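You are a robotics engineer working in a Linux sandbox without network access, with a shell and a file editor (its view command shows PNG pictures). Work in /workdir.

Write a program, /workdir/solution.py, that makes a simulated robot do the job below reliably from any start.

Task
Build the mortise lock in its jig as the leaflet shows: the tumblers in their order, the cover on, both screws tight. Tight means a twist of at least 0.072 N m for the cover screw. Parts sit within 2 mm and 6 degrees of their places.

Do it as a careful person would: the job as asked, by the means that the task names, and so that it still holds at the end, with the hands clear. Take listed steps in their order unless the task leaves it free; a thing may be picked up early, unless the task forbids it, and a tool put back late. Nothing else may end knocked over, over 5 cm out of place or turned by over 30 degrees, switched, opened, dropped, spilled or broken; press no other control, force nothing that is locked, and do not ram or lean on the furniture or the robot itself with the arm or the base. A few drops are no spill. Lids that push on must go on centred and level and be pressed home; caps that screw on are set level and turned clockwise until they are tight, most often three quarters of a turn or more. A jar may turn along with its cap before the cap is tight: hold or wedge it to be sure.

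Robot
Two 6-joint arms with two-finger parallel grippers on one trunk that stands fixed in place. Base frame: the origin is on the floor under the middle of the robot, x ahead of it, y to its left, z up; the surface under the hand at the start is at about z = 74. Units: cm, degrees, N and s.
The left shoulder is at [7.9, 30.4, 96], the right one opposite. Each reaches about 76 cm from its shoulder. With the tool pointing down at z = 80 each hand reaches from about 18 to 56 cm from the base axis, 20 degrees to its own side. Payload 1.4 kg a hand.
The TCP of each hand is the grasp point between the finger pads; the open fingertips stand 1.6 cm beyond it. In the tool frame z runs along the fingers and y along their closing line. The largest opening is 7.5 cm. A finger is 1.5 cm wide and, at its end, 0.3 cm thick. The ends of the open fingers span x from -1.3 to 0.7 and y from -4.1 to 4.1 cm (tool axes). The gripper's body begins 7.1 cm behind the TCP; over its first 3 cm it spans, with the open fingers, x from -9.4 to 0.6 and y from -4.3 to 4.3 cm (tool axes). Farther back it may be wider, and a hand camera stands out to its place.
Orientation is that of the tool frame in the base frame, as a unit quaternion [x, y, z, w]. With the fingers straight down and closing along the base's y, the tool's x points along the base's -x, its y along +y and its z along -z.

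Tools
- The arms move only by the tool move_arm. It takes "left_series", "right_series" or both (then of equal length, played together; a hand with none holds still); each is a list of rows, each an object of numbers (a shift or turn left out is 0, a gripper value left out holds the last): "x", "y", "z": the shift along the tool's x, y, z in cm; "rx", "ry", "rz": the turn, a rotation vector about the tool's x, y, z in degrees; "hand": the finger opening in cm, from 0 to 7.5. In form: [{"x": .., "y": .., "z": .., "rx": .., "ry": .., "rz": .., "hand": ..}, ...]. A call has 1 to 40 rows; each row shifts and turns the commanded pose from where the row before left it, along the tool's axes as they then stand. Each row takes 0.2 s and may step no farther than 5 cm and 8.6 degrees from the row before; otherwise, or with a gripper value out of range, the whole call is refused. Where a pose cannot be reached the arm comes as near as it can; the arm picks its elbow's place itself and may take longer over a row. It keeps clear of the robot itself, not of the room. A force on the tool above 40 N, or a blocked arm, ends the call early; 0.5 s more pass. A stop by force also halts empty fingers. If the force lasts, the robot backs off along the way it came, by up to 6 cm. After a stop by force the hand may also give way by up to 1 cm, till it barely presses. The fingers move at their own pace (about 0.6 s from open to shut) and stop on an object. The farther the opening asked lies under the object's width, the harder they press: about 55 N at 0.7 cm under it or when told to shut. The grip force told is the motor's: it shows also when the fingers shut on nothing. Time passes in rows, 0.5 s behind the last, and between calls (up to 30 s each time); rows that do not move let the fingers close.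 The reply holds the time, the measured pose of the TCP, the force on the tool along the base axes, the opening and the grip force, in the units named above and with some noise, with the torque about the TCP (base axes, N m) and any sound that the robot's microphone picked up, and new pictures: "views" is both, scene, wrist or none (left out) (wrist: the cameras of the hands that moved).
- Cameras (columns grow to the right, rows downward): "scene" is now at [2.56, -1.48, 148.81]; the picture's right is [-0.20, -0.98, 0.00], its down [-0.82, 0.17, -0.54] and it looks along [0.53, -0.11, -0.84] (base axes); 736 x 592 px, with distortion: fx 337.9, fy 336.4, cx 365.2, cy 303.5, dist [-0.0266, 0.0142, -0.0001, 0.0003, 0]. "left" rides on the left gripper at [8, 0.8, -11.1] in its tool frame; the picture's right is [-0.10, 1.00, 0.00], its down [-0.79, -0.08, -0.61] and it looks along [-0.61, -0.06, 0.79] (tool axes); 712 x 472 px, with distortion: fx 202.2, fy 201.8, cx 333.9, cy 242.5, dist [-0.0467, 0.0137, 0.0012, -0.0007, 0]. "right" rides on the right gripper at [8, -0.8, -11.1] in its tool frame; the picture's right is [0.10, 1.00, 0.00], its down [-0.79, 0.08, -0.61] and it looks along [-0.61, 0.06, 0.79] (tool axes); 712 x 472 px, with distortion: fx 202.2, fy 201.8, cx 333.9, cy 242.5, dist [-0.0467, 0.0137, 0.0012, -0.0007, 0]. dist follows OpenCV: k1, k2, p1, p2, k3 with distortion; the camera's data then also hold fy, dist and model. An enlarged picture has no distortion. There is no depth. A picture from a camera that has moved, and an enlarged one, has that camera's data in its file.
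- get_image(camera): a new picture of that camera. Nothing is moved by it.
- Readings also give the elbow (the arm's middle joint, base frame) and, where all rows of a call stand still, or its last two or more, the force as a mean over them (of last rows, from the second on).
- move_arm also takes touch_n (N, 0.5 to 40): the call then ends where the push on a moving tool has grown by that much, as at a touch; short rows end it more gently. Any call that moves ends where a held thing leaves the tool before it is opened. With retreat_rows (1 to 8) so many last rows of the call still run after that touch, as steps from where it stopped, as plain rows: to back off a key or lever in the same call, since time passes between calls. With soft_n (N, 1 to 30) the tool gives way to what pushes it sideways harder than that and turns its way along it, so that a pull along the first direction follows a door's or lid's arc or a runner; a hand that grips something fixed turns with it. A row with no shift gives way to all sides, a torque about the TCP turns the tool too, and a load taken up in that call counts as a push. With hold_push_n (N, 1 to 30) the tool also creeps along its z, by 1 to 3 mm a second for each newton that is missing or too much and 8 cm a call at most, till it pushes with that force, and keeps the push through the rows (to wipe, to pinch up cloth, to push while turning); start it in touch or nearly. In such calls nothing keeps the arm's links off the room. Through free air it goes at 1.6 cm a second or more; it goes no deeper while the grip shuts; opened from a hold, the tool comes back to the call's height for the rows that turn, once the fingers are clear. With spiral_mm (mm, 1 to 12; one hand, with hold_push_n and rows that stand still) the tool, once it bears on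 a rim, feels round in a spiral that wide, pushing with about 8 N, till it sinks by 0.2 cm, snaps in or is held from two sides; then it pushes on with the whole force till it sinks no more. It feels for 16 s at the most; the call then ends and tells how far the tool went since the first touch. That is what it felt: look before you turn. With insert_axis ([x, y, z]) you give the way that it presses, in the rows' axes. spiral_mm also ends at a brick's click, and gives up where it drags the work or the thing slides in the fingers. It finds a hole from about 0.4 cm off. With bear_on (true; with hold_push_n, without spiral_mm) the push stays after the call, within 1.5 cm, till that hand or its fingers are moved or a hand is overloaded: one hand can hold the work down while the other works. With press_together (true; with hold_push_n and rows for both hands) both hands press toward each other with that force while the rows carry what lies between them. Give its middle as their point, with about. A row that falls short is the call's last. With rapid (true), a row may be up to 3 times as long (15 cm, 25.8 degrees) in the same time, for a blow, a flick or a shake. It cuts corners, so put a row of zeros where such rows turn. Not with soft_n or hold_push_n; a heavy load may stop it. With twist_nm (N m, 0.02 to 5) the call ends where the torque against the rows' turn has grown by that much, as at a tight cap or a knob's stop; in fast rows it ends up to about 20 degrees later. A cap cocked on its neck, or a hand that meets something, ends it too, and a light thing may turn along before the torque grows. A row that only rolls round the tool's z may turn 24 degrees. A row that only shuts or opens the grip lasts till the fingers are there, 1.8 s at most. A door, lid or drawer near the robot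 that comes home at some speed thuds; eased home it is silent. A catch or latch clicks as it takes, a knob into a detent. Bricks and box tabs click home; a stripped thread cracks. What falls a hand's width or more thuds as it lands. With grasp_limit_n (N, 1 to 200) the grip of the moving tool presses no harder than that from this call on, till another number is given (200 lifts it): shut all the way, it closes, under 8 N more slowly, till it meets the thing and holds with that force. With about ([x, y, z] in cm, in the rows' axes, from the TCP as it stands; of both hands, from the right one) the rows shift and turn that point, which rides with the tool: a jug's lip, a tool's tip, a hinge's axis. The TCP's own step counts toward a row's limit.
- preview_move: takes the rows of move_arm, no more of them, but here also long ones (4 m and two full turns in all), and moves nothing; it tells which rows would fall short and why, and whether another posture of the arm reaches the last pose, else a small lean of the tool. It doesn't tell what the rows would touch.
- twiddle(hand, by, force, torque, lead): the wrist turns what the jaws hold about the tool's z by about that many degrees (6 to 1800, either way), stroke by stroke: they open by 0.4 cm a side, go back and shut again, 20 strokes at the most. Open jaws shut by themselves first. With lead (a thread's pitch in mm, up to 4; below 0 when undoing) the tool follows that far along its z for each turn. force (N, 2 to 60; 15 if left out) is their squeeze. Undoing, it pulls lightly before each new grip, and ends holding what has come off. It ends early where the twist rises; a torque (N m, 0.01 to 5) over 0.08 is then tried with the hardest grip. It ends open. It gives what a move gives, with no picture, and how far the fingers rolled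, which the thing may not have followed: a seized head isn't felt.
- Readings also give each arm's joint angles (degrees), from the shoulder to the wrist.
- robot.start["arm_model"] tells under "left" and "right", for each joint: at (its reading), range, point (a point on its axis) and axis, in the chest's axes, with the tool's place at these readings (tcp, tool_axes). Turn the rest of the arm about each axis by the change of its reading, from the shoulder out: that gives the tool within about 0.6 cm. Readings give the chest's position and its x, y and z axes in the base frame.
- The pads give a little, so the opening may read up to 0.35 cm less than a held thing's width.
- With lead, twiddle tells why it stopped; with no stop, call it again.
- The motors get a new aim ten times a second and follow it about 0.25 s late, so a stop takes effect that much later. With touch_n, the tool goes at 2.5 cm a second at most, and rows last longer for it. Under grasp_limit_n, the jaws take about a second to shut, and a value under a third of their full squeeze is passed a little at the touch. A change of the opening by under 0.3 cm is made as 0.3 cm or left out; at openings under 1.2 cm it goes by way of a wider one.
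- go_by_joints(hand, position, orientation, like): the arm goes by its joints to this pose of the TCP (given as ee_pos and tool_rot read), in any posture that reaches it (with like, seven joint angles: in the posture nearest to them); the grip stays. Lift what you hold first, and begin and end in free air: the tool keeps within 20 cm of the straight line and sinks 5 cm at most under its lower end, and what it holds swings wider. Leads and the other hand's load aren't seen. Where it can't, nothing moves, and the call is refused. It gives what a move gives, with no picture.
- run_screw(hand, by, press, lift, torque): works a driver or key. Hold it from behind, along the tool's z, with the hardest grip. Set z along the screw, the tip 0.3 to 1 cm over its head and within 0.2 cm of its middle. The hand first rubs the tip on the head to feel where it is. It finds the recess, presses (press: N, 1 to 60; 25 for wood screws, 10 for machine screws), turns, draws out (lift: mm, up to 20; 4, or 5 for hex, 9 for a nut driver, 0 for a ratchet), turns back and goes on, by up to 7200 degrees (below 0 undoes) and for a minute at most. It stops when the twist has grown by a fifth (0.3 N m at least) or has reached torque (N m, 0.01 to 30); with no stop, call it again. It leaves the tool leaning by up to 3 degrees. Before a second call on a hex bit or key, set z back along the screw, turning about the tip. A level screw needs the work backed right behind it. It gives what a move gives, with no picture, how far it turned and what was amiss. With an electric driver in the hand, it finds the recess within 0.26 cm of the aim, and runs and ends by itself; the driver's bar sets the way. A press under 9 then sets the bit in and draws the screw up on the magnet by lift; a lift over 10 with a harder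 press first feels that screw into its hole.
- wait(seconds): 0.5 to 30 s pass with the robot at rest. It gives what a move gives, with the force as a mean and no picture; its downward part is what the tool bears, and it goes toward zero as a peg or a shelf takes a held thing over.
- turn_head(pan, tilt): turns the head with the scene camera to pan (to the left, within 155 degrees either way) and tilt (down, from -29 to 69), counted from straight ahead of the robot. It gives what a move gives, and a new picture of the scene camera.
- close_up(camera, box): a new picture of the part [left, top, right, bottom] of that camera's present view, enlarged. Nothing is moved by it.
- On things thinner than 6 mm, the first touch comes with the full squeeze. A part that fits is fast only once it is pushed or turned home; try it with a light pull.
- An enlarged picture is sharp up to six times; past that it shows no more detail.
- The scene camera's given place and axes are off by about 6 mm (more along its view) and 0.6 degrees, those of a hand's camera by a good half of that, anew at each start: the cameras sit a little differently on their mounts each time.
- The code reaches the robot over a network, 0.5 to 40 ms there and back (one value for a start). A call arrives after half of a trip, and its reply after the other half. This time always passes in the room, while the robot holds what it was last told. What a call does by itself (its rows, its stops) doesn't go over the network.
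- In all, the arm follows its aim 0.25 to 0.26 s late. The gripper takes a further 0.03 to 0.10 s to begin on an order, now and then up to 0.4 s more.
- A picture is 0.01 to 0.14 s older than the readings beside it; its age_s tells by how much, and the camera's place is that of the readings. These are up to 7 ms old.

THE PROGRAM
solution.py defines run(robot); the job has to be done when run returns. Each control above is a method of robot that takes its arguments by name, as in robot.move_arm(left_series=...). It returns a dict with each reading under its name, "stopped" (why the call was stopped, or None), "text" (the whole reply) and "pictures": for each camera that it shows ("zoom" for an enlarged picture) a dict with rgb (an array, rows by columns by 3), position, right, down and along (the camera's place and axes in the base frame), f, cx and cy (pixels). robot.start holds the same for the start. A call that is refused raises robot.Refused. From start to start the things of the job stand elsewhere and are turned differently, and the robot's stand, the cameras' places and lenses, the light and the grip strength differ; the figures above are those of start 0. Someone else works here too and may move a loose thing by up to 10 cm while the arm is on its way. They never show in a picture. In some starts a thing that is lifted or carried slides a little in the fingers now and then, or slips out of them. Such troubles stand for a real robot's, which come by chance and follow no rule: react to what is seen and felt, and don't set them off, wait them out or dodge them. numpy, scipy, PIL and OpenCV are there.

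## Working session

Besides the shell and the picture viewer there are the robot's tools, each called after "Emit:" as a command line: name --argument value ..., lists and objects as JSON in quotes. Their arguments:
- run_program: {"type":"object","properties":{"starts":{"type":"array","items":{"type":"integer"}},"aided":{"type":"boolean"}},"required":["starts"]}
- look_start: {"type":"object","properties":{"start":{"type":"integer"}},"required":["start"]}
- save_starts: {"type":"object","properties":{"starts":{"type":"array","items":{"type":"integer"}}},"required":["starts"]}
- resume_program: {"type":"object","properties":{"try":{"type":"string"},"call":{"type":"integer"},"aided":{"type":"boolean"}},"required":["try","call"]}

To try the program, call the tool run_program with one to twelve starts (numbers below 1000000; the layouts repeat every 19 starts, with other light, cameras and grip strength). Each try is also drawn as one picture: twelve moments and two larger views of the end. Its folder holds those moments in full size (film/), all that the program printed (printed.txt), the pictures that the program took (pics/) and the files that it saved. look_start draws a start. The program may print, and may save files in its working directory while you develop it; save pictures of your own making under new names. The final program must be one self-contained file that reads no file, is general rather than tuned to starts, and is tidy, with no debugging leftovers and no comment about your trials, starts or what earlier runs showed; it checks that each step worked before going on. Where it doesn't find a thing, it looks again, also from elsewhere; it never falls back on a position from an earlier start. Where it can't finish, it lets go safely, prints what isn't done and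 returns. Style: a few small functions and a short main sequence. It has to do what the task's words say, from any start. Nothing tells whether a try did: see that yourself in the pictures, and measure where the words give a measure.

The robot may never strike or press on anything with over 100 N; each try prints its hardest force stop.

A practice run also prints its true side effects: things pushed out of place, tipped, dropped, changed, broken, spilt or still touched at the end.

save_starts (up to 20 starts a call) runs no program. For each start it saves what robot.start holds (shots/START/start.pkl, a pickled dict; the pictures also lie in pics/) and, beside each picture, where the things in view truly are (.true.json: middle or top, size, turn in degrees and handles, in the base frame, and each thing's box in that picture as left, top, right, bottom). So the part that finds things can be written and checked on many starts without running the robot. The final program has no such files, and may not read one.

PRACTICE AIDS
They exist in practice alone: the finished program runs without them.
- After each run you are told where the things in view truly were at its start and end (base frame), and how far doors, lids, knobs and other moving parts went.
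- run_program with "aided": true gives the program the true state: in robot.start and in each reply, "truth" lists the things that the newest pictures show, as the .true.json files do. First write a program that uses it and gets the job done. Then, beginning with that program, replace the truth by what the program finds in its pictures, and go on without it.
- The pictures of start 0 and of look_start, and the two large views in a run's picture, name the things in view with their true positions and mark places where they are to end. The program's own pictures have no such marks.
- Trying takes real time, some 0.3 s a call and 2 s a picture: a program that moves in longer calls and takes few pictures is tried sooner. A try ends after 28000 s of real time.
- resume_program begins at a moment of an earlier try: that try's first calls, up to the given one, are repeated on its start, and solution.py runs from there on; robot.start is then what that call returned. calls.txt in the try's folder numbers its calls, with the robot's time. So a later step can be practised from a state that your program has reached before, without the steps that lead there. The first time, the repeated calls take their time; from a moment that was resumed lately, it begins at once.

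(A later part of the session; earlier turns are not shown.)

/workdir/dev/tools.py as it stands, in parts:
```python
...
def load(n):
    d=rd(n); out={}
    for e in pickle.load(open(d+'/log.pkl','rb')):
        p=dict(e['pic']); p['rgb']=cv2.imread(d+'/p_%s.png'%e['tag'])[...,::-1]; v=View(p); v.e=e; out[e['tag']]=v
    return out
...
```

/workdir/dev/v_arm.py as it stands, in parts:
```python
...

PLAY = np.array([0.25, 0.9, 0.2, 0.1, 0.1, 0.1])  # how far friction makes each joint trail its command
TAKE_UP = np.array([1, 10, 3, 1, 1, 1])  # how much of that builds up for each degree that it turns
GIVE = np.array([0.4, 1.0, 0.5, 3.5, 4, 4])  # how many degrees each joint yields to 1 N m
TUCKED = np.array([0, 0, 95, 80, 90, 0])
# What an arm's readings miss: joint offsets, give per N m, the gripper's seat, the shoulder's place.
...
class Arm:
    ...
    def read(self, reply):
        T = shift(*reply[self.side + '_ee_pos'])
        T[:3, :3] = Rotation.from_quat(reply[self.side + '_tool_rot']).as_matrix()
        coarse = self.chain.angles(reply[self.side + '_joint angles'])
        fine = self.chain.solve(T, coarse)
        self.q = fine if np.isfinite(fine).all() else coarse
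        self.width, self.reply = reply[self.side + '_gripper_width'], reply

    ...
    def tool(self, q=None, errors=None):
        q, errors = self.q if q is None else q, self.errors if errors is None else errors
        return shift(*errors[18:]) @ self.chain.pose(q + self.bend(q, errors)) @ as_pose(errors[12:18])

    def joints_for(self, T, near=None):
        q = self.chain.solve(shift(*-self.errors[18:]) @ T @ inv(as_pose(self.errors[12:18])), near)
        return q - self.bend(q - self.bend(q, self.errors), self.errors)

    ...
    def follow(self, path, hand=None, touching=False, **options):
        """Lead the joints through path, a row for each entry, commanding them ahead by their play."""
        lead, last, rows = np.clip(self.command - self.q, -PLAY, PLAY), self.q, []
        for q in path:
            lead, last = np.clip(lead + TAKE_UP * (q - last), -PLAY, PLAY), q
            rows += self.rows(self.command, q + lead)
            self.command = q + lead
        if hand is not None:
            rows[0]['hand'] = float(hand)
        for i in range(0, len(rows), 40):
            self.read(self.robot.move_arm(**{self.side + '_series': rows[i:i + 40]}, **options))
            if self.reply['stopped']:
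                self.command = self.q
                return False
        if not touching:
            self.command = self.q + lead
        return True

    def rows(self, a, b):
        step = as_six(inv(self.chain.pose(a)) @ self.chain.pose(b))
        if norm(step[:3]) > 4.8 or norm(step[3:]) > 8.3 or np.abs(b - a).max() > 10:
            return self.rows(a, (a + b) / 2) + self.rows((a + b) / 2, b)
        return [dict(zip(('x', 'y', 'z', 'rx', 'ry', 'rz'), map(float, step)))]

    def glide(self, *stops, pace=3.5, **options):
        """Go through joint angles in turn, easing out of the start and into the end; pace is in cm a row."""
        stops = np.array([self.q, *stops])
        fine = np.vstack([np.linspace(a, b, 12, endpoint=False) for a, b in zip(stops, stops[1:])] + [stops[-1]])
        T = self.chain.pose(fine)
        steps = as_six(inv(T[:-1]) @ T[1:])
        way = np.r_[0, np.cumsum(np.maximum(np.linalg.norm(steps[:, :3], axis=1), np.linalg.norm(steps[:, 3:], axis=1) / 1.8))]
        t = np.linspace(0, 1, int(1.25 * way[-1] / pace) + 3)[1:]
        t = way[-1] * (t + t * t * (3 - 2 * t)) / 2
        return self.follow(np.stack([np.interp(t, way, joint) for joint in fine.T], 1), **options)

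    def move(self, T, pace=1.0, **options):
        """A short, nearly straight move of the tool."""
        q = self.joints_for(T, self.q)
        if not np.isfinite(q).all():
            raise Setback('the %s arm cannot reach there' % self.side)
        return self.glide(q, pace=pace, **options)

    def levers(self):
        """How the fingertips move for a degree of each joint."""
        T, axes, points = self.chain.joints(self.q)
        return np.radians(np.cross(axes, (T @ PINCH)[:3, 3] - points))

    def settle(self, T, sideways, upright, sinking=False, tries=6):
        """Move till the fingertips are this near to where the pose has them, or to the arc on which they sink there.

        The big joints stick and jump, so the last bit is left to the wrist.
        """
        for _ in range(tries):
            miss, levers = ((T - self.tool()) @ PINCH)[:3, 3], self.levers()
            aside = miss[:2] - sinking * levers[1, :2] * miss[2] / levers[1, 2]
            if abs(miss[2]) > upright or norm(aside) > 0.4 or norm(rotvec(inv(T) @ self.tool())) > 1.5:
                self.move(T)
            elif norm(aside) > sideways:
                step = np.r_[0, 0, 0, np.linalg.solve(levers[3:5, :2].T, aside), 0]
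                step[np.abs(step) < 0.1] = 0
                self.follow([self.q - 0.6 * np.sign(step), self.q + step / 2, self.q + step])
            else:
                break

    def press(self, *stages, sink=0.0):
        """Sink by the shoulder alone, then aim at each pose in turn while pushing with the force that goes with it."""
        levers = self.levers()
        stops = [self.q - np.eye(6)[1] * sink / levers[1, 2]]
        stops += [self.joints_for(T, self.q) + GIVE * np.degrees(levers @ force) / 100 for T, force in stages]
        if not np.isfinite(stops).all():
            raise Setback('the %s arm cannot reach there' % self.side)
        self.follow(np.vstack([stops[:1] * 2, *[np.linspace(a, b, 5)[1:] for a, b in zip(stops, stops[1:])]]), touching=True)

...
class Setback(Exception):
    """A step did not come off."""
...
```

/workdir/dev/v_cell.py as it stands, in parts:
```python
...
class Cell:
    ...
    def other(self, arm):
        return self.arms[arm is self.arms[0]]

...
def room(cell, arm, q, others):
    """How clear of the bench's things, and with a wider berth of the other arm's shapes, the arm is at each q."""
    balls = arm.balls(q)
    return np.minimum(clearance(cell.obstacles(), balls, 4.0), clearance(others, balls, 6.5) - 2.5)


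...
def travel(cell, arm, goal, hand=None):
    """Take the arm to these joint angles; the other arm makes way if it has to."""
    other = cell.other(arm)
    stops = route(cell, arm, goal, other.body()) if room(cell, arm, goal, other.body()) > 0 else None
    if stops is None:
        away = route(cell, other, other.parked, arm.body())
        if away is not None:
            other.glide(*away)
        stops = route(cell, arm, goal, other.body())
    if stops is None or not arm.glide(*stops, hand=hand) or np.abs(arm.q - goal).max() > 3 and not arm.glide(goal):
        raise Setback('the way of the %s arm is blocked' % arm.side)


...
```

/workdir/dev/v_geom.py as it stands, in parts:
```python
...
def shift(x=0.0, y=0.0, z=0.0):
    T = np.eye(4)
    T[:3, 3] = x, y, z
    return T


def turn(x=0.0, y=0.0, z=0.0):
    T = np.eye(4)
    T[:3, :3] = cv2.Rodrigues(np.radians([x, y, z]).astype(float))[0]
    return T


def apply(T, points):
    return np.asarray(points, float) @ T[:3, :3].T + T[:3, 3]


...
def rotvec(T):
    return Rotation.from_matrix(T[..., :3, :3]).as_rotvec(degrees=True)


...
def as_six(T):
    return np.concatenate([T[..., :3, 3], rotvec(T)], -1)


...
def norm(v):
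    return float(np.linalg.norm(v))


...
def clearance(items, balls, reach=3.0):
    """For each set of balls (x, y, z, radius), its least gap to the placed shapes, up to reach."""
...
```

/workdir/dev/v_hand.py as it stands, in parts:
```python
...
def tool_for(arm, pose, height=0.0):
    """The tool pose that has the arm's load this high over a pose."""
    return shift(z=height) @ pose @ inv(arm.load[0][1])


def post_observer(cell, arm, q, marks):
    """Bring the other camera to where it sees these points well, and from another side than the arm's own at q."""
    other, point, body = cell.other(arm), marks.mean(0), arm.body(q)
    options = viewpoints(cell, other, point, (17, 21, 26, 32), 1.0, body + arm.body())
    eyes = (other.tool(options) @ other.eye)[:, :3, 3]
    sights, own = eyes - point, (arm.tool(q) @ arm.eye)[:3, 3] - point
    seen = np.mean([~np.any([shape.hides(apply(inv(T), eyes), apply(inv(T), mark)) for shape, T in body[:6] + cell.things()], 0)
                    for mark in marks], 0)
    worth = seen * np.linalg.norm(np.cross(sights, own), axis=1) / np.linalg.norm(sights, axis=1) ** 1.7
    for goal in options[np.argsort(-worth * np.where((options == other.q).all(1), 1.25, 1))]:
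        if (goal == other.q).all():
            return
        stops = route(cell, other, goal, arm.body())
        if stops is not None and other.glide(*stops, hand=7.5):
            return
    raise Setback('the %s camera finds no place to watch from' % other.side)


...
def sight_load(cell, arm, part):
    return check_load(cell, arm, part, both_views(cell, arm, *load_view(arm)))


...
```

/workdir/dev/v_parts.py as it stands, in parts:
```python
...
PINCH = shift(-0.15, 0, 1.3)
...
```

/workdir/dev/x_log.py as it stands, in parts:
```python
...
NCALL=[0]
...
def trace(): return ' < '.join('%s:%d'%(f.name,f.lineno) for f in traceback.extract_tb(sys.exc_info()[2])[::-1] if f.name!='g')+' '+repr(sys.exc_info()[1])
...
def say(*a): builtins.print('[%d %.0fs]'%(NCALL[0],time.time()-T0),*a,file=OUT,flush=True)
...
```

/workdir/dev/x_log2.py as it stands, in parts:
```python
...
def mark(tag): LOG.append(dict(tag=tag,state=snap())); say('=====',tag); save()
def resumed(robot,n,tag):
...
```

```bash
cd /workdir/dev; cat /workdir/runs/025*/log.txt | cut -c1-900
```

```text
[378 445s] right hand would fall short: row 1, 2, 6 (row 1: the arm would meet the other arm; short by 0.5 cm and 0.0 degrees; no clear posture reaches the last pose from here; it does with the tool turned by [-2.0, 14.0, -5.0] degrees about the base axes)
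[378 445s] clock: 589.5
left_ee_pos: [53.94, -10.02, 85.67]
left_tool_rot: [0.502, 0.766, -0.248, 0.317]
left_ft_force: [-3.1, 1.8, -0.5]
left_ft_torque: [-0.04, 0.02, -0.01]
left_gripper_width: 7.46
left_gripper_force: 0.2
left_joint angles: [34.5, 60.9, 0.0, 49.9, 28.2, 63.8, -22.1]
left_elbow: [26.71, 15.79, 108.79]
right_ee_pos: [40.08, -19.06, 81.35]
right_tool_rot: [0.661, 0.734, -0.123, 0.094]
right_ft_force: [1.4, 0.4, -1.8]
right_ft_torque: [0.02, 0.07, 0.04]
right_gripper_width: 3.36
right_gripper_force: 27.8
right_joint angles: [18.7, 32.0, 0.0, 101.7, 53.7, 106.3, 103.8]
right_elbow: [21.1, -24.9, 118.41]
right hand out of reach, approached as far as the arm can: row 1 (row 1: the arm would meet the other arm; short by 0.5 cm and 0.0 degrees)
right joints allow a turn about the tool's z of: [10.0, 0.0]
chest position: [0.01, 0.02, 96.0]
chest axes: [[1.0, 0.0, 0.0], [0.0, 1.0, 0.0], [0.0, 0.0, 1.0]]
head pan, tilt: [-7.0, 60.1]
[378 445s] dict_keys(['stopped', 'text', 'clock', 'left_ee_pos', 'left_tool_rot', 'left_ft_force', 'left_ft_torque', 'left_gripper_width', 'left_gripper_force', 'left_joint angles', 'left_elbow', 'right_ee_pos', 'right_tool_rot', 'right_ft_force', 'right_ft_torque', 'right_gripper_width', 'right_gripper_force', 'right_joint angles', 'right_elbow', 'right hand out of reach, approached as far as the arm can', "right joints allow a turn about the tool's z of", 'chest position', 'chest axes', 'head pan, tilt', 'pictures'])
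[378 445s] 1.9455269164947993 3.9946449749150617
[378 445s] ===== end
```

```bash
cd /workdir/dev; python3 - <<'EOF'
import re
s=open('v_arm.py').read()
s=s.replace("""            if self.reply['stopped']:
                self.command = self.q
                return False
        if not touching:
            self.command = self.q + lead
        return True
""","""            if self.reply['stopped'] or 'meet the other arm' in self.reply['text']:
                self.command = self.q
                raise Setback('the way of the %s arm is blocked' % self.side)
        if not touching:
            self.command = self.q + lead
""")
s=s.replace("return self.follow(np.stack([np.interp","self.follow(np.stack([np.interp").replace("return self.glide(q, pace=pace","self.glide(q, pace=pace")
open('v_arm.py','w').write(s)
s=open('v_cell.py').read()
s=s.replace("clearance(others, balls, 6.5) - 2.5)","clearance(others, balls, 8.0) - 4.0)")
s=s.replace("""    if stops is None or not arm.glide(*stops, hand=hand) or np.abs(arm.q - goal).max() > 3 and not arm.glide(goal):
        raise Setback('the way of the %s arm is blocked' % arm.side)
""","""    if stops is None:
        raise Setback('the %s arm finds no free way' % arm.side)
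    arm.glide(*stops, hand=hand)
    if np.abs(arm.q - goal).max() > 3:
        arm.glide(goal)
""")
open('v_cell.py','w').write(s)
s=open('v_hand.py').read()
s=s.replace("""        if stops is not None and other.glide(*stops, hand=7.5):
            return
""","""        if stops is not None:
            return other.glide(*stops, hand=7.5)
""")
open('v_hand.py','w').write(s)
EOF
cat > x26.py <<'EOF'


def run(robot):
    cell=resumed(robot,24,'0062r'); arm=cell.arms[1]; part=cell.parts[0]; seat=cell.lock@part.seat
    down=np.array([0,0,-1.0]); way=seat[:2,:2]@part.slide; side=np.r_[way,0]/norm(way)
    def pois(lean,back):
        w=seat[:3,:2]@part.slide
        leaning = shift(*seat[:3, 3] - back * w) @ turn(*np.cross([0, 0, lean], w)) @ shift(*-seat[:3, 3]) @ seat
        lowest = [apply(T, part.shape.corners)[:, 2].min() for T in (seat, leaning)]
        return tool_for(arm, leaning, part.entry + 0.2 + lowest[0] - lowest[1])
    def rel(T): return as_six(inv(seat)@T)*[10,10,10,1,1,1]
    try:
        sight_load(cell,arm,part)
        for k in range(24):
            v='ABC'[k%3]; lean,back=dict(A=(5,.15),B=(8,.22),C=(0,0))[v]
            arm.settle(pois(lean,back),0.1,0.17,sinking=True,tries=3)
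            before=arm.tool()@arm.load[0][1]
            sink=(arm.tool()-pois(lean,back))[2,3]+0.2; rim=shift(z=-sink)@arm.tool()
            if v=='C':
                ax=inv(arm.tool())[:3,:3]@down
                out=cell.robot.move_arm(right_series=[{}]*3,hold_push_n=5,spiral_mm=4,insert_axis=[float(x) for x in ax]); arm.read(out); arm.command=arm.q
                say([l for l in out['text'].split('\n') if not l.startswith(('left','right_','chest','head'))])
            else:
                arm.press((rim,1*down),(shift(*0.3*side+0.1*down)@rim,1*down+3*side),(tool_for(arm,seat),3*down+1.5*side),(tool_for(arm,seat),5*down),sink=sink+0.1)
            T=sight_load(cell,arm,part)
            say('RESULT',v,rel(T)[2]<2,'from',rel(before).round(1),'to',rel(T).round(1))
            arm.move(tool_for(arm,seat,part.entry+1.2))
    except Exception: say(trace())
    mark('end')
EOF
./m x_log x_log2 x26
```

```text
(no output)
```

Emit:
resume_program --try "024_start19" --call 62

```text
start 19: the program ran to its end; ended at 251 s after 47 calls; force stops 0; side effects: mortise switch is still touched; picture: runs/026_start19/film.png
truly, at the start (base frame, cm): latch bolt middle [51.6, 31.4, 74.8], turned -113.0 degrees; bolt spring middle [43.0, 10.1, 75.1], turned -90.0 degrees; spindle follower middle [32.8, 8.9, 75.6], turned 60.0 degrees; return rocker middle [50.9, 7.3, 74.7], turned 31.0 degrees; throw cam middle [38.7, 6.2, 75.2], turned -104.0 degrees; clutch motor middle [33.7, -2.1, 74.7], turned 178.0 degrees; deadbolt middle [51.2, -63.9, 74.8], turned -40.0 degrees; brass tumbler middle [33.0, -39.8, 75.4], turned -92.0 degrees; black tumbler middle [32.8, -45.3, 75.4], turned -92.0 degrees; steel tumbler middle [33.2, -34.3, 75.4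], turned -92.0 degrees; bolt switch middle [29.7, -57.1, 74.7], turned -27.0 degrees; mortise cover middle [29.0, -20.2, 76.1], turned 73.0 degrees; cover screw middle [26.8, -37.0, 74.6], turned -178.0 degrees; cover screw middle [45.1, -39.6, 74.8], turned -82.0 degrees; cover plate rest middle [31.9, -13.0, 74.7], turned -92.0 degrees; bolt parts board middle [37.2, -41.4, 74.8], turned -92.0 degrees
truly, at the end (base frame, cm): latch bolt middle [51.6, 31.4, 74.8], turned -113.0 degrees; bolt spring middle [43.0, 10.1, 75.1], turned -90.0 degrees; return rocker middle [50.9, 7.3, 74.7], turned 31.0 degrees; throw cam middle [38.7, 6.2, 75.2], turned -104.0 degrees; deadbolt middle [51.2, -63.9, 74.8], turned -40.0 degrees; brass tumbler middle [33.0, -39.8, 75.4], turned -92.0 degrees; black tumbler middle [32.8, -45.3, 75.4], turned -92.0 degrees; steel tumbler middle [33.2, -34.3, 75.4], turned -92.0 degrees; bolt switch middle [44.2, -22.7, 76.5], turned -90.0 degrees; mortise cover middle [29.0, -20.2, 76.1], turned 73.0 degrees; cover screw middle [26.8, -37.0, 74.6], turned -178.0 degrees; cover screw middle [45.1, -39.6, 74.8], turned -82.0 degrees; mortise case middle [45.3, -15.0, 76.0], turned -90.0 degrees; cover plate rest middle [31.9, -13.0, 74.7], turned -92.0 degrees; bolt parts board middle [37.2, -41.4, 74.8], turned -92.0 degrees; electric cross screwdriver shaft middle [58.6, -41.4, 79.5], turned to 0.0 degrees (shut 0.0, open 360.0)
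truly, parts that move: electric cross screwdriver shaft turns from 0 (shut) to 360 (open) degrees: 0 at the start, 0 to 0 on the way, 0 at the end
```

```bash
cd /workdir/dev; ./lg 026 'lock 0\|refine\|settle' | cut -c1-400
```

```text
70 RESULT A True from [-1.5 -1.8 6.5 -5.3 5.3 . ] to [-.5 .6 1.4 -.5 .3 -.3]
77 RESULT B True from [-3. -.1 7.9 -8. 8.5 .3] to [.2 .3 1.4 -.8 -.1 .4]
82 ['clock: 200.4', "right joints allow a turn about the tool's z of: [10.0, -230.0]", 'the right tool went since the first touch: [.01, -.06, .03]']
84 RESULT C False from [-.3 -2. 6.6 -.5 -.1 . ] to [.6 -3.6 6.3 .6 -1.6 -.3]
89 RESULT A True from [-2.1 -1.1 6.9 -4.4 5.2 .2] to [-. .7 1.5 -1.2 .1 .4]
96 RESULT B False from [-1.8 -1.8 8.7 -8.3 8. .2] to [1. -2.5 5.9 -.6 .1 .1]
99 ['clock: 238.9', "right joints allow a turn about the tool's z of: [10.0, -230.0]", 'the right tool went since the first touch: [-.15, .07, -.46]']
101 RESULT C True from [.9 -.5 6.8 -.3 -.4 -. ] to [.2 -. 1.3 .9 -.9 .3]
108 RESULT A False from [-3.2 -1.3 7. -5.4 5.7 .1] to [-3.2 -2. 6.1 -.6 1.3 1. ]
109 ===== end
```

```bash
cd /workdir/dev; tail -8 /workdir/runs/026*/log.txt | cut -c1-300; grep settle /workdir/runs/026*/log.txt
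```

```text
[101 138s] RESULT C True from [ 0.9 -0.5  6.8 -0.3 -0.4 -0. ] to [ 0.2 -0.   1.3  0.9 -0.9  0.3]
[105 145s]   settle -25,8,-6 w-17,-4,-1 w-15,3,-3
[107 151s] lock 0107r q 0.77 [-0.07  0.02  0.11 -0.06  0.11 -0.13]
[108 153s] lock 0108l q 0.73 [-0.2   0.1  -0.17  0.59  0.33 -0.36]
[108 153s] refine 0107r,0108l q 0.81 [-0.   -0.02 -0.03  0.5   0.43  0.23]
[108 153s] RESULT A False from [-3.2 -1.3  7.  -5.4  5.7  0.1] to [-3.2 -2.   6.1 -0.6  1.3  1. ]
[109 154s] move:646 < settle:663 < settle:1424 < run:1458 Setback('the right arm cannot reach there')
[109 154s] ===== end
[67 30s]   settle 12,-8,-8 w25,-2,-6 w0,-3,-8
[74 43s]   settle -13,25,-5 w-11,22,-4 w-7,22,-2
[81 57s]   settle 1,-26,17 w-11,-27,9 w-3,-20,6
[86 85s]   settle -6,3,-4
[93 100s]   settle -25,34,-6 -3,12,4 w4,4,6
[98 110s]   settle 8,-5,8
[105 145s]   settle -25,8,-6 w-17,-4,-1 w-15,3,-3
[109 154s] move:646 < settle:663 < settle:1424 < run:1458 Setback('the right arm cannot reach there')
```

```bash
cd /workdir/dev; cat > x27.py <<'EOF'


def run(robot):
    cell=resumed(robot,24,'0062r'); arm=cell.arms[1]; part=cell.parts[0]; seat=cell.lock@part.seat
    down=np.array([0,0,-1.0]); way=seat[:2,:2]@part.slide; side=np.r_[way,0]/norm(way)
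    def pois(lean,back):
        w=seat[:3,:2]@part.slide
        leaning = shift(*seat[:3, 3] - back * w) @ turn(*np.cross([0, 0, lean], w)) @ shift(*-seat[:3, 3]) @ seat
        lowest = [apply(T, part.shape.corners)[:, 2].min() for T in (seat, leaning)]
        return tool_for(arm, leaning, part.entry + 0.2 + lowest[0] - lowest[1])
    def rel(T): return as_six(inv(seat)@T)*[10,10,10,1,1,1]
    def now(): return rel(arm.tool()@arm.load[0][1]).round(1)
    try:
        sight_load(cell,arm,part); say('q',arm.q); say(arm.levers())
        arm.move(pois(5,.25))
        for k in range(14):
            q0=arm.q; step=np.zeros(6); step[3+k%2]=[.6,.6,-.6,-.6,.3,.3,-.3,-.3][k%8]
            if k<8: arm.follow([arm.q - 0.6 * np.sign(step), arm.q + step / 2, arm.q + step])
            else: arm.follow([arm.q+step])
            a=arm.q-q0; arm.read(robot.wait(seconds=1)); say('w',step[3:5],a,arm.q-q0)
        for k in range(6):
            arm.settle(pois(5,.25),0.1,0.17,sinking=True,tries=2)
            sink=(arm.tool()-pois(5,.25))[2,3]+0.2; rim=shift(z=-sink)@arm.tool(); lev=arm.levers(); say('start',now(),arm.q)
            def go(name,q):
                q0=arm.q; arm.follow(np.linspace(arm.q,q,4)[1:] if name=='sink' else np.linspace(last[0],q,4)[1:],touching=True); last[0]=q
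                say('  ',name,now(),'dq',arm.q-q0,'cmd-q',arm.command-arm.q,arm.reply['right_ft_force'])
            last=[arm.q]; f=lambda T,F: arm.joints_for(T,arm.q)+GIVE*np.degrees(lev@F)/100
            go('sink',arm.q-np.eye(6)[1]*(sink+.1)/lev[1,2])
            go('1N',f(rim,down))
            for s in 2,4,6: go('side%d'%s,f(rim,down+s*side))
            go('seat',f(tool_for(arm,seat),3*down+1.5*side))
            arm.move(tool_for(arm,seat,part.entry+1.2))
    except Exception: say(trace())
    mark('end')
EOF
./m x_log x_log2 x27
```

```text
(no output)
```

Emit:
resume_program --try "024_start19" --call 62

```text
start 19: the program ran to its end; ended at 260 s after 83 calls; force stops 0; side effects: mortise switch is still touched; picture: runs/027_start19/film.png
truly, at the start (base frame, cm): latch bolt middle [51.6, 31.4, 74.8], turned -113.0 degrees; bolt spring middle [43.0, 10.1, 75.1], turned -90.0 degrees; spindle follower middle [32.8, 8.9, 75.6], turned 60.0 degrees; return rocker middle [50.9, 7.3, 74.7], turned 31.0 degrees; throw cam middle [38.7, 6.2, 75.2], turned -104.0 degrees; clutch motor middle [33.7, -2.1, 74.7], turned 178.0 degrees; deadbolt middle [51.2, -63.9, 74.8], turned -40.0 degrees; brass tumbler middle [33.0, -39.8, 75.4], turned -92.0 degrees; black tumbler middle [32.8, -45.3, 75.4], turned -92.0 degrees; steel tumbler middle [33.2, -34.3, 75.4], turned -92.0 degrees; bolt switch middle [29.7, -57.1, 74.7], turned -27.0 degrees; mortise cover middle [29.0, -20.2, 76.1], turned 73.0 degrees; cover screw middle [26.8, -37.0, 74.6], turned -178.0 degrees; cover screw middle [45.1, -39.6, 74.8], turned -82.0 degrees; cover plate rest middle [31.9, -13.0, 74.7], turned -92.0 degrees; bolt parts board middle [37.2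, -41.4, 74.8], turned -92.0 degrees
truly, at the end (base frame, cm): latch bolt middle [51.6, 31.4, 74.8], turned -113.0 degrees; bolt spring middle [43.0, 10.1, 75.1], turned -90.0 degrees; return rocker middle [50.9, 7.3, 74.7], turned 31.0 degrees; throw cam middle [38.7, 6.2, 75.2], turned -104.0 degrees; clutch motor middle [33.7, -2.1, 74.7], turned 178.0 degrees; deadbolt middle [51.2, -63.9, 74.8], turned -40.0 degrees; brass tumbler middle [33.0, -39.8, 75.4], turned -92.0 degrees; black tumbler middle [32.8, -45.3, 75.4], turned -92.0 degrees; steel tumbler middle [33.2, -34.3, 75.4], turned -92.0 degrees; bolt switch middle [44.4, -22.1, 77.4], turned -90.0 degrees; mortise cover middle [29.0, -20.2, 76.1], turned 73.0 degrees; cover screw middle [26.8, -37.0, 74.6], turned -178.0 degrees; cover screw middle [45.1, -39.6, 74.8], turned -82.0 degrees; mortise case middle [45.4, -15.0, 76.0], turned -90.0 degrees; cover plate rest middle [31.9, -13.0, 74.7], turned -92.0 degrees; bolt parts board middle [37.2, -41.4, 74.8], turned -92.0 degrees
truly, parts that move: electric cross screwdriver shaft turns from 0 (shut) to 360 (open) degrees: 0 at the start, 0 to 0 on the way, 0 at the end
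```

```bash
cd /workdir/dev; ./lg 027 'lock 0\|refine\|  settle' | cut -c1-400
```

```text
64 q [16.04 40.07 92.48 55.43 111.91 100.3 ]
64 [[-.14 .66 . ]
 [-.29 -.08 -.63]
 [-.63 -.18 -.34]
 [-.43 -.12 .05]
 [.09 -.3 .05]
 [.07 .01 -.01]]
66 w [.6 . ] [.09 .2 -.14 .58 -.02 .32] [.09 .21 -.14 .56 -.02 .32]
67 w [. .6] [-.06 .08 -.1 .37 .35 -.01] [-.07 .1 -.14 .38 .35 -.01]
68 w [-.6 . ] [.05 .01 .03 -.23 .13 .02] [.04 .01 .05 -.26 .14 .01]
69 w [. -.6] [.07 .03 -.1 -.19 .06 .18] [.06 .05 -.13 -.17 .06 .17]
70 w [.3 . ] [-.17 -.11 .14 -.54 -.21 -.15] [-.17 -.1 .14 -.56 -.21 -.15]
71 w [. .3] [.07 .05 -.06 .14 .06 .03] [.09 .06 -.07 .15 .05 .04]
72 w [-.3 . ] [.07 -.03 .1 -.08 .08 .08] [-. .02 -.04 .01 . -. ]
73 w [. -.3] [-.01 .02 -.02 .17 -.05 .03] [-.01 .02 -.02 .17 -.05 .03]
74 w [.6 . ] [.02 .02 -.06 .21 -.06 .06] [-.02 .02 -. .14 -.04 .01]
75 w [. .6] [.06 .07 -.13 .32 .28 -.09] [-.08 -.01 -.05 .28 .3 -.06]
76 w [-.6 . ] [-.02 -.08 .14 -.95 .07 -.14] [-.04 .07 -.09 -.67 .01 .05]
77 w [. -.6] [.08 . .02 -.03 -. -.09] [.08 -.02 .06 -.04 -. -.09]
78 w [.3 . ] [-.15 -. .09 .27 -.18 .09] [-.08 .06 -.02 .42 -.09 -.07]
79 w [. .3] [-.08 -.03 .06 -.07 .02 -.09] [-.04 -.01 .01 -.03 .01 -.05]
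81 start [-4.3 -3.7 6. -5.1 5.8 -.2] [18.3 49.61 82.26 65.67 116.92 104.02]
82 sink [-4.5 -2.9 6. -5.2 6. .1] dq [.15 .13 -.2 .2 .06 -.07] cmd-q [-.01 1.03 .4 -.3 -.16 .08] [-.4, -.1, 1.3]
83 1N [-4.2 -4.2 5.8 -5.2 5.9 -.3] dq [-.19 -.01 .06 -.06 .01 .15] cmd-q [-.11 1.2 .45 -.58 -.34 .06] [.3, .3, 2.1]
84 side2 [1.9 .3 5.9 -4.4 4.5 -.1] dq [.2 -.22 -.08 -1.32 -.31 -.06] cmd-q [.11 -.71 -.19 -.78 -.58 .37] [-2.2, -1.4, -.3]
85 side4 [11.2 7.9 7.2 -2.7 2.4 -.4] dq [.15 -.41 -.28 -1.78 -.96 .22] cmd-q [.29 -.65 -.24 -.53 -.17 .4 ] [-1.9, -1.5, -.6]
86 side6 [21.3 14.3 7.8 -1.4 .2 -1. ] dq [.12 -.08 -.5 -1.68 -.63 .64] cmd-q [.34 -.91 -.06 -.37 -.09 .02] [1.1, .9, -1.4]
87 seat [14.8 11.1 .9 2.3 -3. -.7] dq [-1.28 -5.11 10.5 -10.59 -2.26 -2.2 ] cmd-q [-.34 -.08 .94 .59 .39 -.6 ] [3.9, 2.5, .3]
90 start [-2.7 -2.1 6.1 -5.2 5.3 .4] [18.61 49.44 82.5 65.05 117.25 103.82]
91 sink [-2.8 -2. 6. -5.2 5.3 .4] dq [.02 . .03 -.02 -.01 .02] cmd-q [.23 1.18 -.23 -.08 .11 .08] [1.2, 1.2, 2.4]
92 1N [-2.9 -2. 5.9 -5.2 5.3 .4] dq [. -.01 .04 -.03 -. . ] cmd-q [.19 1.35 .12 -.4 -.24 .1 ] [-.1, -.2, 2.5]
93 side2 [.6 .3 5.9 -5.2 4.5 .3] dq [.22 .06 -.25 -.48 .13 .34] cmd-q [.17 -.85 -.22 -1.45 -.94 .03] [.0, -.6, -.6]
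94 side4 [11.3 7. 7.2 -3.8 2.1 .3] dq [.16 -.41 -.29 -2.05 -.51 -.04] cmd-q [.18 -.79 -.26 -.93 -.97 .33] [.9, -.6, -.9]
95 side6 [24.8 14. 11.1 -2.3 -1.1 -. ] dq [.13 -.77 -.13 -2.47 -.38 .4 ] cmd-q [.21 -.37 -.46 .01 -1.13 .2 ] [2.0, 1.2, -1.7]
96 seat [15.7 10.2 4.5 1.6 -3.3 -.4] dq [-1.5 -4.68 9.54 -8.93 -2.88 -1.74] cmd-q [-.55 .2 1.28 -.02 -.38 -.69] [2.2, 3.7, .3]
99 start [-4.5 -3.6 6.3 -5.5 5.6 .5] [18.58 49.31 82.82 65.16 117.46 103.72]
100 sink [-4.6 -3.4 6. -5.5 5.6 .5] dq [.03 .03 .02 -.04 -.01 .03] cmd-q [.22 1.18 -.22 -.06 -.09 .07] [-1.7, -1.0, 2.1]
101 1N [-4.7 -3.6 5.8 -5.5 5.6 .5] dq [-.02 -.01 .08 -.07 .01 -.02] cmd-q [.18 1.34 .14 -.37 -.27 .09] [-.7, -.1, 4.7]
102 side2 [-.6 -1.7 6. -5.3 4.6 .4] dq [.09 -.1 -.09 -.76 .04 .21] cmd-q [.31 -.7 -.41 -1.13 -.85 .17] [.4, .3, .3]
103 side4 [7.6 4.3 6.5 -3.7 2.7 . ] dq [. -.41 -.04 -1.81 -.92 .11] cmd-q [.48 -.63 -.7 -.85 -.47 .31] [2.8, .1, .0]
104 side6 [21.4 13.3 7.4 -2.3 -.4 -.2] dq [.38 -.16 -.55 -2.48 -.42 .53] cmd-q [.27 -.82 -.47 .11 -.59 .04] [2.6, 1.0, -1.9]
105 seat [16.3 10.7 .7 2.2 -3.7 -.7] dq [-1.59 -4.95 10.03 -10.41 -3.02 -1.77] cmd-q [-.38 .13 .45 1.44 .07 -.71] [2.9, 2.2, 2.0]
108 start [-4.8 -3.4 5.8 -5. 5.9 .3] [18.35 49.44 82.61 65.32 116.93 103.6 ]
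109 sink [-4.7 -3.5 5.7 -5. 5.9 .3] dq [-.02 .02 -.02 -.01 .01 -.02] cmd-q [.27 1.11 -.18 -.09 .09 .12] [-2.1, -1.4, 1.4]
110 1N [-4.9 -3.3 5.5 -5. 5.9 .3] dq [.03 . .05 -.04 -.01 .04] cmd-q [.23 1.28 .23 -.35 -.24 .11] [-1.0, -1.0, 3.6]
111 side2 [-2. -1.8 6. -5.1 5.1 .3] dq [.19 -.08 -.09 -.45 .21 .16] cmd-q [.22 -.78 -.36 -1.43 -1.02 .22] [-.6, -.7, .3]
112 side4 [10.9 4.1 6.4 -3.8 2.4 .1] dq [.03 -.16 -.54 -2.24 -.39 .13] cmd-q [.36 -.96 -.15 -.72 -1.19 .34] [-.8, -.2, -.8]
113 side6 [23. 12.4 7.8 -2.2 -.3 -.1] dq [.25 -.36 -.3 -2.35 -.63 .26] cmd-q [.27 -.93 -.18 .11 -1.1 .35] [3.7, 2.7, -1.1]
114 seat [16.4 10.7 .9 1.6 -3.4 -.1] dq [-1.09 -4.82 9.99 -10.06 -2.38 -1.65] cmd-q [-.65 -.2 1.01 .88 -.52 -.41] [3.4, 3.0, 1.6]
116 start [-3.4 -2.3 6.5 -4.8 5.3 .3] [18.39 49.06 82.97 64.7 116.83 103.56]
117 sink [-3.6 -2.2 5.8 -4.9 5.5 .4] dq [.08 .25 -.23 .19 .1 -.02] cmd-q [.17 1.01 .03 -.09 . .12] [-3.0, -1.7, 1.4]
118 1N [-3.5 -3.1 5.4 -4.9 5.4 .1] dq [-.13 .01 .08 -.07 -.01 .21] cmd-q [.14 1.13 .48 -.64 -.36 -.06] [-1.9, -1.4, 2.0]
119 side2 [1.9 1.5 6.2 -4.6 4.1 .2] dq [.42 -.03 -.42 -.71 .06 .33] cmd-q [.05 -.98 .18 -1.46 -.98 -.15] [-1.0, -1.1, -.2]
120 side4 [13.1 6.9 8.5 -3.2 2. . ] dq [-.08 -.31 -.66 -1.62 -.62 -.09] cmd-q [.06 -1.01 .52 -1.37 -.91 .19] [-2.6, -1.8, -.3]
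121 side6 [23.1 13.3 10. -2. -.3 -.1] dq [.21 -.32 -.25 -1.88 -.41 .2 ] cmd-q [.26 -1.03 .45 -1.02 -1.05 .28] [1.0, .7, -1.1]
122 seat [14.9 10.5 .8 1.2 -2.9 .1] dq [-1.01 -4.38 9.84 -9.74 -2.03 -1.66] cmd-q [-.78 -.44 1.38 .18 -.71 -.42] [2.4, 2.7, .9]
124 start [-3.4 -2.4 7.5 -5.1 5.1 .2] [18.53 48.92 83.05 64.82 117.12 103.93]
125 sink [-4. -2.9 5.8 -5.2 5.4 .2] dq [. .42 -.25 .21 .08 .02] cmd-q [.25 .98 .05 -.11 .02 .08] [-2.4, -1.5, .5]
126 1N [-4.1 -2.8 5.7 -5.2 5.3 .2] dq [.04 -.15 .27 -.27 .04 .01] cmd-q [.21 1.22 .37 -.6 -.39 .1 ] [-2.2, -.4, 1.5]
127 side2 [1.7 1.3 6.1 -4.9 4. .2] dq [.3 .08 -.54 -.66 -.02 .37] cmd-q [.08 -1. .19 -1.47 -.92 -. ] [2.7, .1, -1.3]
128 side4 [14.3 7.4 8.8 -3.3 1.4 -.3] dq [-.07 -.45 -.57 -1.94 -.65 .18] cmd-q [.15 -.89 .43 -1.07 -.82 .08] [2.8, 1.4, -2.0]
129 side6 [23.4 13.3 9.6 -2.4 -.7 -.1] dq [.29 -.25 -.12 -1.91 -.14 .08] cmd-q [.19 -.98 .23 -.68 -1.23 .26] [1.3, .5, -1.1]
130 seat [12.8 10.4 .8 1.5 -2.4 -.1] dq [-1.35 -4.36 9.58 -9.01 -2.95 -2.04] cmd-q [-.65 -.37 1.3 -.17 -.27 -.43] [2.9, 2.8, .6]
131 ===== end
```

```bash
cd /workdir/dev; cat > x28.py <<'EOF'


def run(robot):
    cell=resumed(robot,24,'0062r'); arm=cell.arms[1]; part=cell.parts[0]; seat=cell.lock@part.seat
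    try:
        arm.move(tool_for(arm,seat,2.5)); q0=arm.q.copy(); P0=(arm.tool()@PINCH)[:3,3]
        B=np.array([.7,-2,-1,1.3,1.3,1.3])
        pats=dict(a3=[1,1,.66,.33,0],a1=[1,1,0],a2=[1,1,.4,0],a6=[1,1,.8,.6,.4,.25,.1,0],big=[2,2,1,.3,0],
                  deg=[1,1,-.9,-.9,.75,.75,-.6,-.6,.45,.45,-.3,-.3,.15,0],fast=[1,-1,1,-1,.8,-.8,.6,-.6,.4,-.4,.2,0])
        for name,pat in pats.items():
            out=[]
            for k in range(11):
                qs=[q0]+[q0+p*B for p in pat]; rows=[r for a,b in zip(qs,qs[1:]) for r in arm.rows(a,b)]
                arm.read(cell.robot.move_arm(right_series=rows)); out.append((arm.tool()@PINCH)[:3,3]-P0)
            out=np.array(out)[1:]*10; say(name,'mean',out.mean(0),'sd',out.std(0),'dsd',np.diff(out,axis=0).std(0)/1.41); say('    ',out[:,0].round(1),out[:,1].round(1))
    except Exception: say(trace())
    mark('end')
EOF
./m x_log x_log2 x28
```

```text
(no output)
```

Emit:
resume_program --try "024_start19" --call 62

```text
start 19: the program ran to its end; ended at 312 s after 78 calls; force stops 0; side effects: mortise switch is still touched; picture: runs/028_start19/film.png
truly, at the start (base frame, cm): latch bolt middle [51.6, 31.4, 74.8], turned -113.0 degrees; bolt spring middle [43.0, 10.1, 75.1], turned -90.0 degrees; spindle follower middle [32.8, 8.9, 75.6], turned 60.0 degrees; return rocker middle [50.9, 7.3, 74.7], turned 31.0 degrees; throw cam middle [38.7, 6.2, 75.2], turned -104.0 degrees; clutch motor middle [33.7, -2.1, 74.7], turned 178.0 degrees; deadbolt middle [51.2, -63.9, 74.8], turned -40.0 degrees; brass tumbler middle [33.0, -39.8, 75.4], turned -92.0 degrees; black tumbler middle [32.8, -45.3, 75.4], turned -92.0 degrees; steel tumbler middle [33.2, -34.3, 75.4],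 turned -92.0 degrees; bolt switch middle [29.7, -57.1, 74.7], turned -27.0 degrees; mortise cover middle [29.0, -20.2, 76.1], turned 73.0 degrees; cover screw middle [26.8, -37.0, 74.6], turned -178.0 degrees; cover screw middle [45.1, -39.6, 74.8], turned -82.0 degrees; cover plate rest middle [31.9, -13.0, 74.7], turned -92.0 degrees; bolt parts board middle [37.2, -41.4, 74.8], turned -92.0 degrees
truly, at the end (base frame, cm): latch bolt middle [51.6, 31.4, 74.8], turned -113.0 degrees; bolt spring middle [43.0, 10.1, 75.1], turned -90.0 degrees; return rocker middle [50.9, 7.3, 74.7], turned 31.0 degrees; throw cam middle [38.7, 6.2, 75.2], turned -104.0 degrees; clutch motor middle [33.7, -2.1, 74.7], turned 178.0 degrees; deadbolt middle [51.2, -63.9, 74.8], turned -40.0 degrees; brass tumbler middle [33.0, -39.8, 75.4], turned -92.0 degrees; black tumbler middle [32.8, -45.3, 75.4], turned -92.0 degrees; steel tumbler middle [33.2, -34.3, 75.4], turned -92.0 degrees; bolt switch middle [44.1, -22.4, 77.1], turned -89.0 degrees; mortise cover middle [29.0, -20.2, 76.1], turned 73.0 degrees; cover screw middle [26.8, -37.0, 74.6], turned -178.0 degrees; cover screw middle [45.1, -39.6, 74.8], turned -82.0 degrees; mortise case middle [45.4, -15.0, 76.0], turned -90.0 degrees; cover plate rest middle [31.9, -13.0, 74.7], turned -92.0 degrees; bolt parts board middle [37.2, -41.4, 74.8], turned -92.0 degrees
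truly, parts that move: electric cross screwdriver shaft turns from 0 (shut) to 360 (open) degrees: 0 at the start, 0 to 0 on the way, 0 at the end
```

```bash
cd /workdir/dev; ./lg 028 'lock 0\|refine\|  settle' | cut -c1-400
```

```text
74 a3 mean [1.54 -.97 .87] sd [.72 .49 .92] dsd [.52 .36 .54]
74 [1.1 1.3 2.6 2.7 1.9 2. 1. 1.5 .5 .8] [-1.5 -1.4 -1.4 -1.4 -1. -.6 -.3 -.5 -1.3 -.1]
85 a1 mean [1.6 .41 .11] sd [1.04 .5 1.11] dsd [.89 .44 .45]
85 [.5 1.9 .3 1.3 1.6 -. 2.1 2.4 3.4 2.5] [. -. -.4 .5 .8 -.3 .9 1. .8 .8]
96 a2 mean [2.3 .26 .16] sd [.48 .45 .81] dsd [.51 .35 .77]
96 [2. 2.3 2.1 2. 2.5 1.9 1.9 3.6 2.6 2.1] [.5 -. .3 -.1 -.2 .6 1.1 .7 . -.4]
107 a6 mean [.99 -.79 -1.38] sd [.51 .45 .54] dsd [.55 .49 .44]
107 [1.4 .7 .6 1.5 1.4 1.5 .6 .9 -.1 1.3] [-.9 -.5 -.8 -1.2 .4 -.6 -1.1 -1.2 -.9 -.9]
118 big mean [1.98 -.02 -2.02] sd [.65 .64 1.1 ] dsd [.54 .56 .88]
118 [2.8 2.8 3. 1.2 1.7 1.3 2. 1.3 1.5 2.2] [.5 -.2 -1.1 -.4 -.7 -.3 1. .4 -.2 .8]
129 deg mean [-3.76 -.69 -10.53] sd [.93 .82 1.06] dsd [1.03 .6 .83]
129 [-4. -2.5 -3.2 -2.4 -4.5 -2.8 -5.5 -4.3 -4.1 -4.2] [-1.8 -1.1 -2. -.8 .2 .4 -.4 -1.3 -.1 .1]
140 fast mean [-4.18 -.3 -11.82] sd [.65 .44 1.37] dsd [.69 .36 1.59]
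140 [-3.8 -2.8 -4.8 -4.3 -4.1 -4.1 -4.2 -4.8 -5.2 -3.5] [-.9 -. -.7 -.4 -.2 -.2 -.8 -.3 . .6]
140 ===== end
```

```bash
cd /workdir/dev; python3 - <<'EOF'
s=open('v_arm.py').read()
a=s.index("    def settle("); b=s.index("    def press(")
s=s[:a]+'''    def settle(self, T, sideways, upright, sinking=False, tries=6):
        """Come down on a pose till the fingertips are this near to it, or to the arc on which they sink there.

        The joints stick, so each try begins with a run-up that leaves their friction the same.
        """
        for _ in range(tries):
            miss, levers = ((T - self.tool()) @ PINCH)[:3, 3], self.levers()
            aside = miss[:2] - sinking * levers[1, :2] * miss[2] / levers[1, 2]
            if norm(aside) < sideways and abs(miss[2]) < upright and norm(rotvec(inv(T) @ self.tool())) < 1:
                break
            self.follow(self.reach(T) + np.outer([1, 1, 0.7, 0.4, 0.15, 0], RUN_UP))

'''+s[b:]
s=s.replace('''    def move(self, T, pace=1.0, **options):
        """A short, nearly straight move of the tool."""
        q = self.joints_for(T, self.q)
        if not np.isfinite(q).all():
            raise Setback('the %s arm cannot reach there' % self.side)
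        self.glide(q, pace=pace, **options)
''','''    def reach(self, T):
        q = self.joints_for(T, self.q)
        if not np.isfinite(q).all():
            raise Setback('the %s arm cannot reach there' % self.side)
        return q

    def move(self, T, pace=1.0, **options):
        """A short, nearly straight move of the tool."""
        self.glide(self.reach(T), pace=pace, **options)
''')
s=s.replace('''        stops += [self.joints_for(T, self.q) + GIVE * np.degrees(levers @ force) / 100 for T, force in stages]
        if not np.isfinite(stops).all():
            raise Setback('the %s arm cannot reach there' % self.side)
''','''        stops += [self.reach(T) + GIVE * np.degrees(levers @ force) / 100 for T, force in stages]
''')
s=s.replace("TUCKED =","RUN_UP = np.array([0.7, -2, -1, 1.3, 1.3, 1.3])\nTUCKED =")
s=s.replace("PLAY = np.array([0.25, 0.9, 0.2, 0.1, 0.1, 0.1])","PLAY = np.array([0.25, 0.9, 0.2, 0.15, 0.2, 0.15])")
open('v_arm.py','w').write(s)
EOF
cat > x29.py <<'EOF'


def run(robot):
    cell=resumed(robot,24,'0062r'); arm=cell.arms[1]; part=cell.parts[0]; seat=cell.lock@part.seat
    down=np.array([0,0,-1.0]); way=seat[:2,:2]@part.slide; side=np.r_[way,0]/norm(way); cross=np.cross(side,down)
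    def pois(lean,back):
        w=seat[:3,:2]@part.slide
        leaning = shift(*seat[:3, 3] - back * w) @ turn(*np.cross([0, 0, lean], w)) @ shift(*-seat[:3, 3]) @ seat
        lowest = [apply(T, part.shape.corners)[:, 2].min() for T in (seat, leaning)]
        return tool_for(arm, leaning, part.entry + 0.3 + lowest[0] - lowest[1])
    def rel(T): return as_six(inv(seat)@T)*[10,10,10,1,1,1]
    def now(): return rel(arm.tool()@arm.load[0][1]).round(1)
    try:
        for k in range(72):
            if k%6==0: sight_load(cell,arm,part)
            v='ABCDEF'[k%6]; lean,back=dict(A=(0,0),B=(5,.12),C=(5,.12),D=(5,.12),E=(0,0),F=(5,.08))[v]
            n=NCALL[0]; arm.settle(pois(lean,back),0.08,0.15,sinking=True,tries=5); n=NCALL[0]-n
            before=now(); S=tool_for(arm,seat)
            sink=(arm.tool()-pois(lean,back))[2,3]+0.3; rim=shift(z=-sink)@arm.tool()
            if v=='A': st=[(S,2*down)]
            if v=='B': st=[(rim,down),(shift(*0.3*side+0.1*down)@rim,down+3*side),(S,3*down+1.5*side),(S,5*down)]
            if v=='C': st=[(rim,down),(shift(*0.2*side+0.1*down)@rim,1.5*down+2*side),(S,2*down+1.5*side),(S,4*down)]
            if v=='D': st=[(rim,down),(shift(*0.3*side+0.15*down)@rim,down+side),(S,1.5*down+1.5*side),(S,4*down)]
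            if v=='E': st=[(S,1*down+1.5*d) for d in (side*0,side,-side,cross,-cross,side*0)]+[(S,4*down)]
            if v=='F': st=[(rim,down)]+[(shift(z=0.15)@S,1*down+d) for d in (1.5*side,1.5*side+1.5*cross,1.5*side-1.5*cross,side)]+[(S,4*down)]
            arm.press(*st,sink=sink+0.05)
            say('RESULT',v,int(now()[2]<2.8 and norm(now()[:2])<2),n,'from',before[:3],'to',now()[:3])
            arm.move(tool_for(arm,seat,part.entry+1.0))
    except Exception: say(trace())
    mark('end')
EOF
./m x_log x_log2 x29
```

```text
(no output)
```

Emit:
resume_program --try "024_start19" --call 62

```text
start 19: the program ran to its end; ended at 951 s after 387 calls; force stops 0; side effects: mortise switch is still touched; picture: runs/029_start19/film.png
truly, at the start (base frame, cm): latch bolt middle [51.6, 31.4, 74.8], turned -113.0 degrees; bolt spring middle [43.0, 10.1, 75.1], turned -90.0 degrees; spindle follower middle [32.8, 8.9, 75.6], turned 60.0 degrees; return rocker middle [50.9, 7.3, 74.7], turned 31.0 degrees; throw cam middle [38.7, 6.2, 75.2], turned -104.0 degrees; clutch motor middle [33.7, -2.1, 74.7], turned 178.0 degrees; deadbolt middle [51.2, -63.9, 74.8], turned -40.0 degrees; brass tumbler middle [33.0, -39.8, 75.4], turned -92.0 degrees; black tumbler middle [32.8, -45.3, 75.4], turned -92.0 degrees; steel tumbler middle [33.2, -34.3, 75.4], turned -92.0 degrees; bolt switch middle [29.7, -57.1, 74.7], turned -27.0 degrees; mortise cover middle [29.0, -20.2, 76.1], turned 73.0 degrees; cover screw middle [26.8, -37.0, 74.6], turned -178.0 degrees; cover screw middle [45.1, -39.6, 74.8], turned -82.0 degrees; cover plate rest middle [31.9, -13.0, 74.7], turned -92.0 degrees; bolt parts board middle [37.2, -41.4, 74.8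], turned -92.0 degrees
truly, at the end (base frame, cm): latch bolt middle [51.6, 31.4, 74.8], turned -113.0 degrees; bolt spring middle [43.0, 10.1, 75.1], turned -90.0 degrees; return rocker middle [50.9, 7.3, 74.7], turned 31.0 degrees; throw cam middle [38.7, 6.2, 75.2], turned -104.0 degrees; clutch motor middle [33.7, -2.1, 74.7], turned 178.0 degrees; deadbolt middle [51.2, -63.9, 74.8], turned -40.0 degrees; brass tumbler middle [33.0, -39.8, 75.4], turned -92.0 degrees; black tumbler middle [32.8, -45.3, 75.4], turned -92.0 degrees; steel tumbler middle [33.2, -34.3, 75.4], turned -92.0 degrees; bolt switch middle [44.3, -22.3, 77.1], turned -90.0 degrees; mortise cover middle [29.0, -20.2, 76.1], turned 73.0 degrees; cover screw middle [26.8, -37.0, 74.6], turned -178.0 degrees; cover screw middle [45.1, -39.6, 74.8], turned -82.0 degrees; mortise case middle [45.4, -15.0, 76.0], turned -90.0 degrees; cover plate rest middle [31.9, -13.0, 74.7], turned -92.0 degrees; bolt parts board middle [37.2, -41.4, 74.8], turned -92.0 degrees
truly, parts that move: electric cross screwdriver shaft turns from 0 (shut) to 360 (open) degrees: 0 at the start, 0 to 0 on the way, 0 at the end
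```

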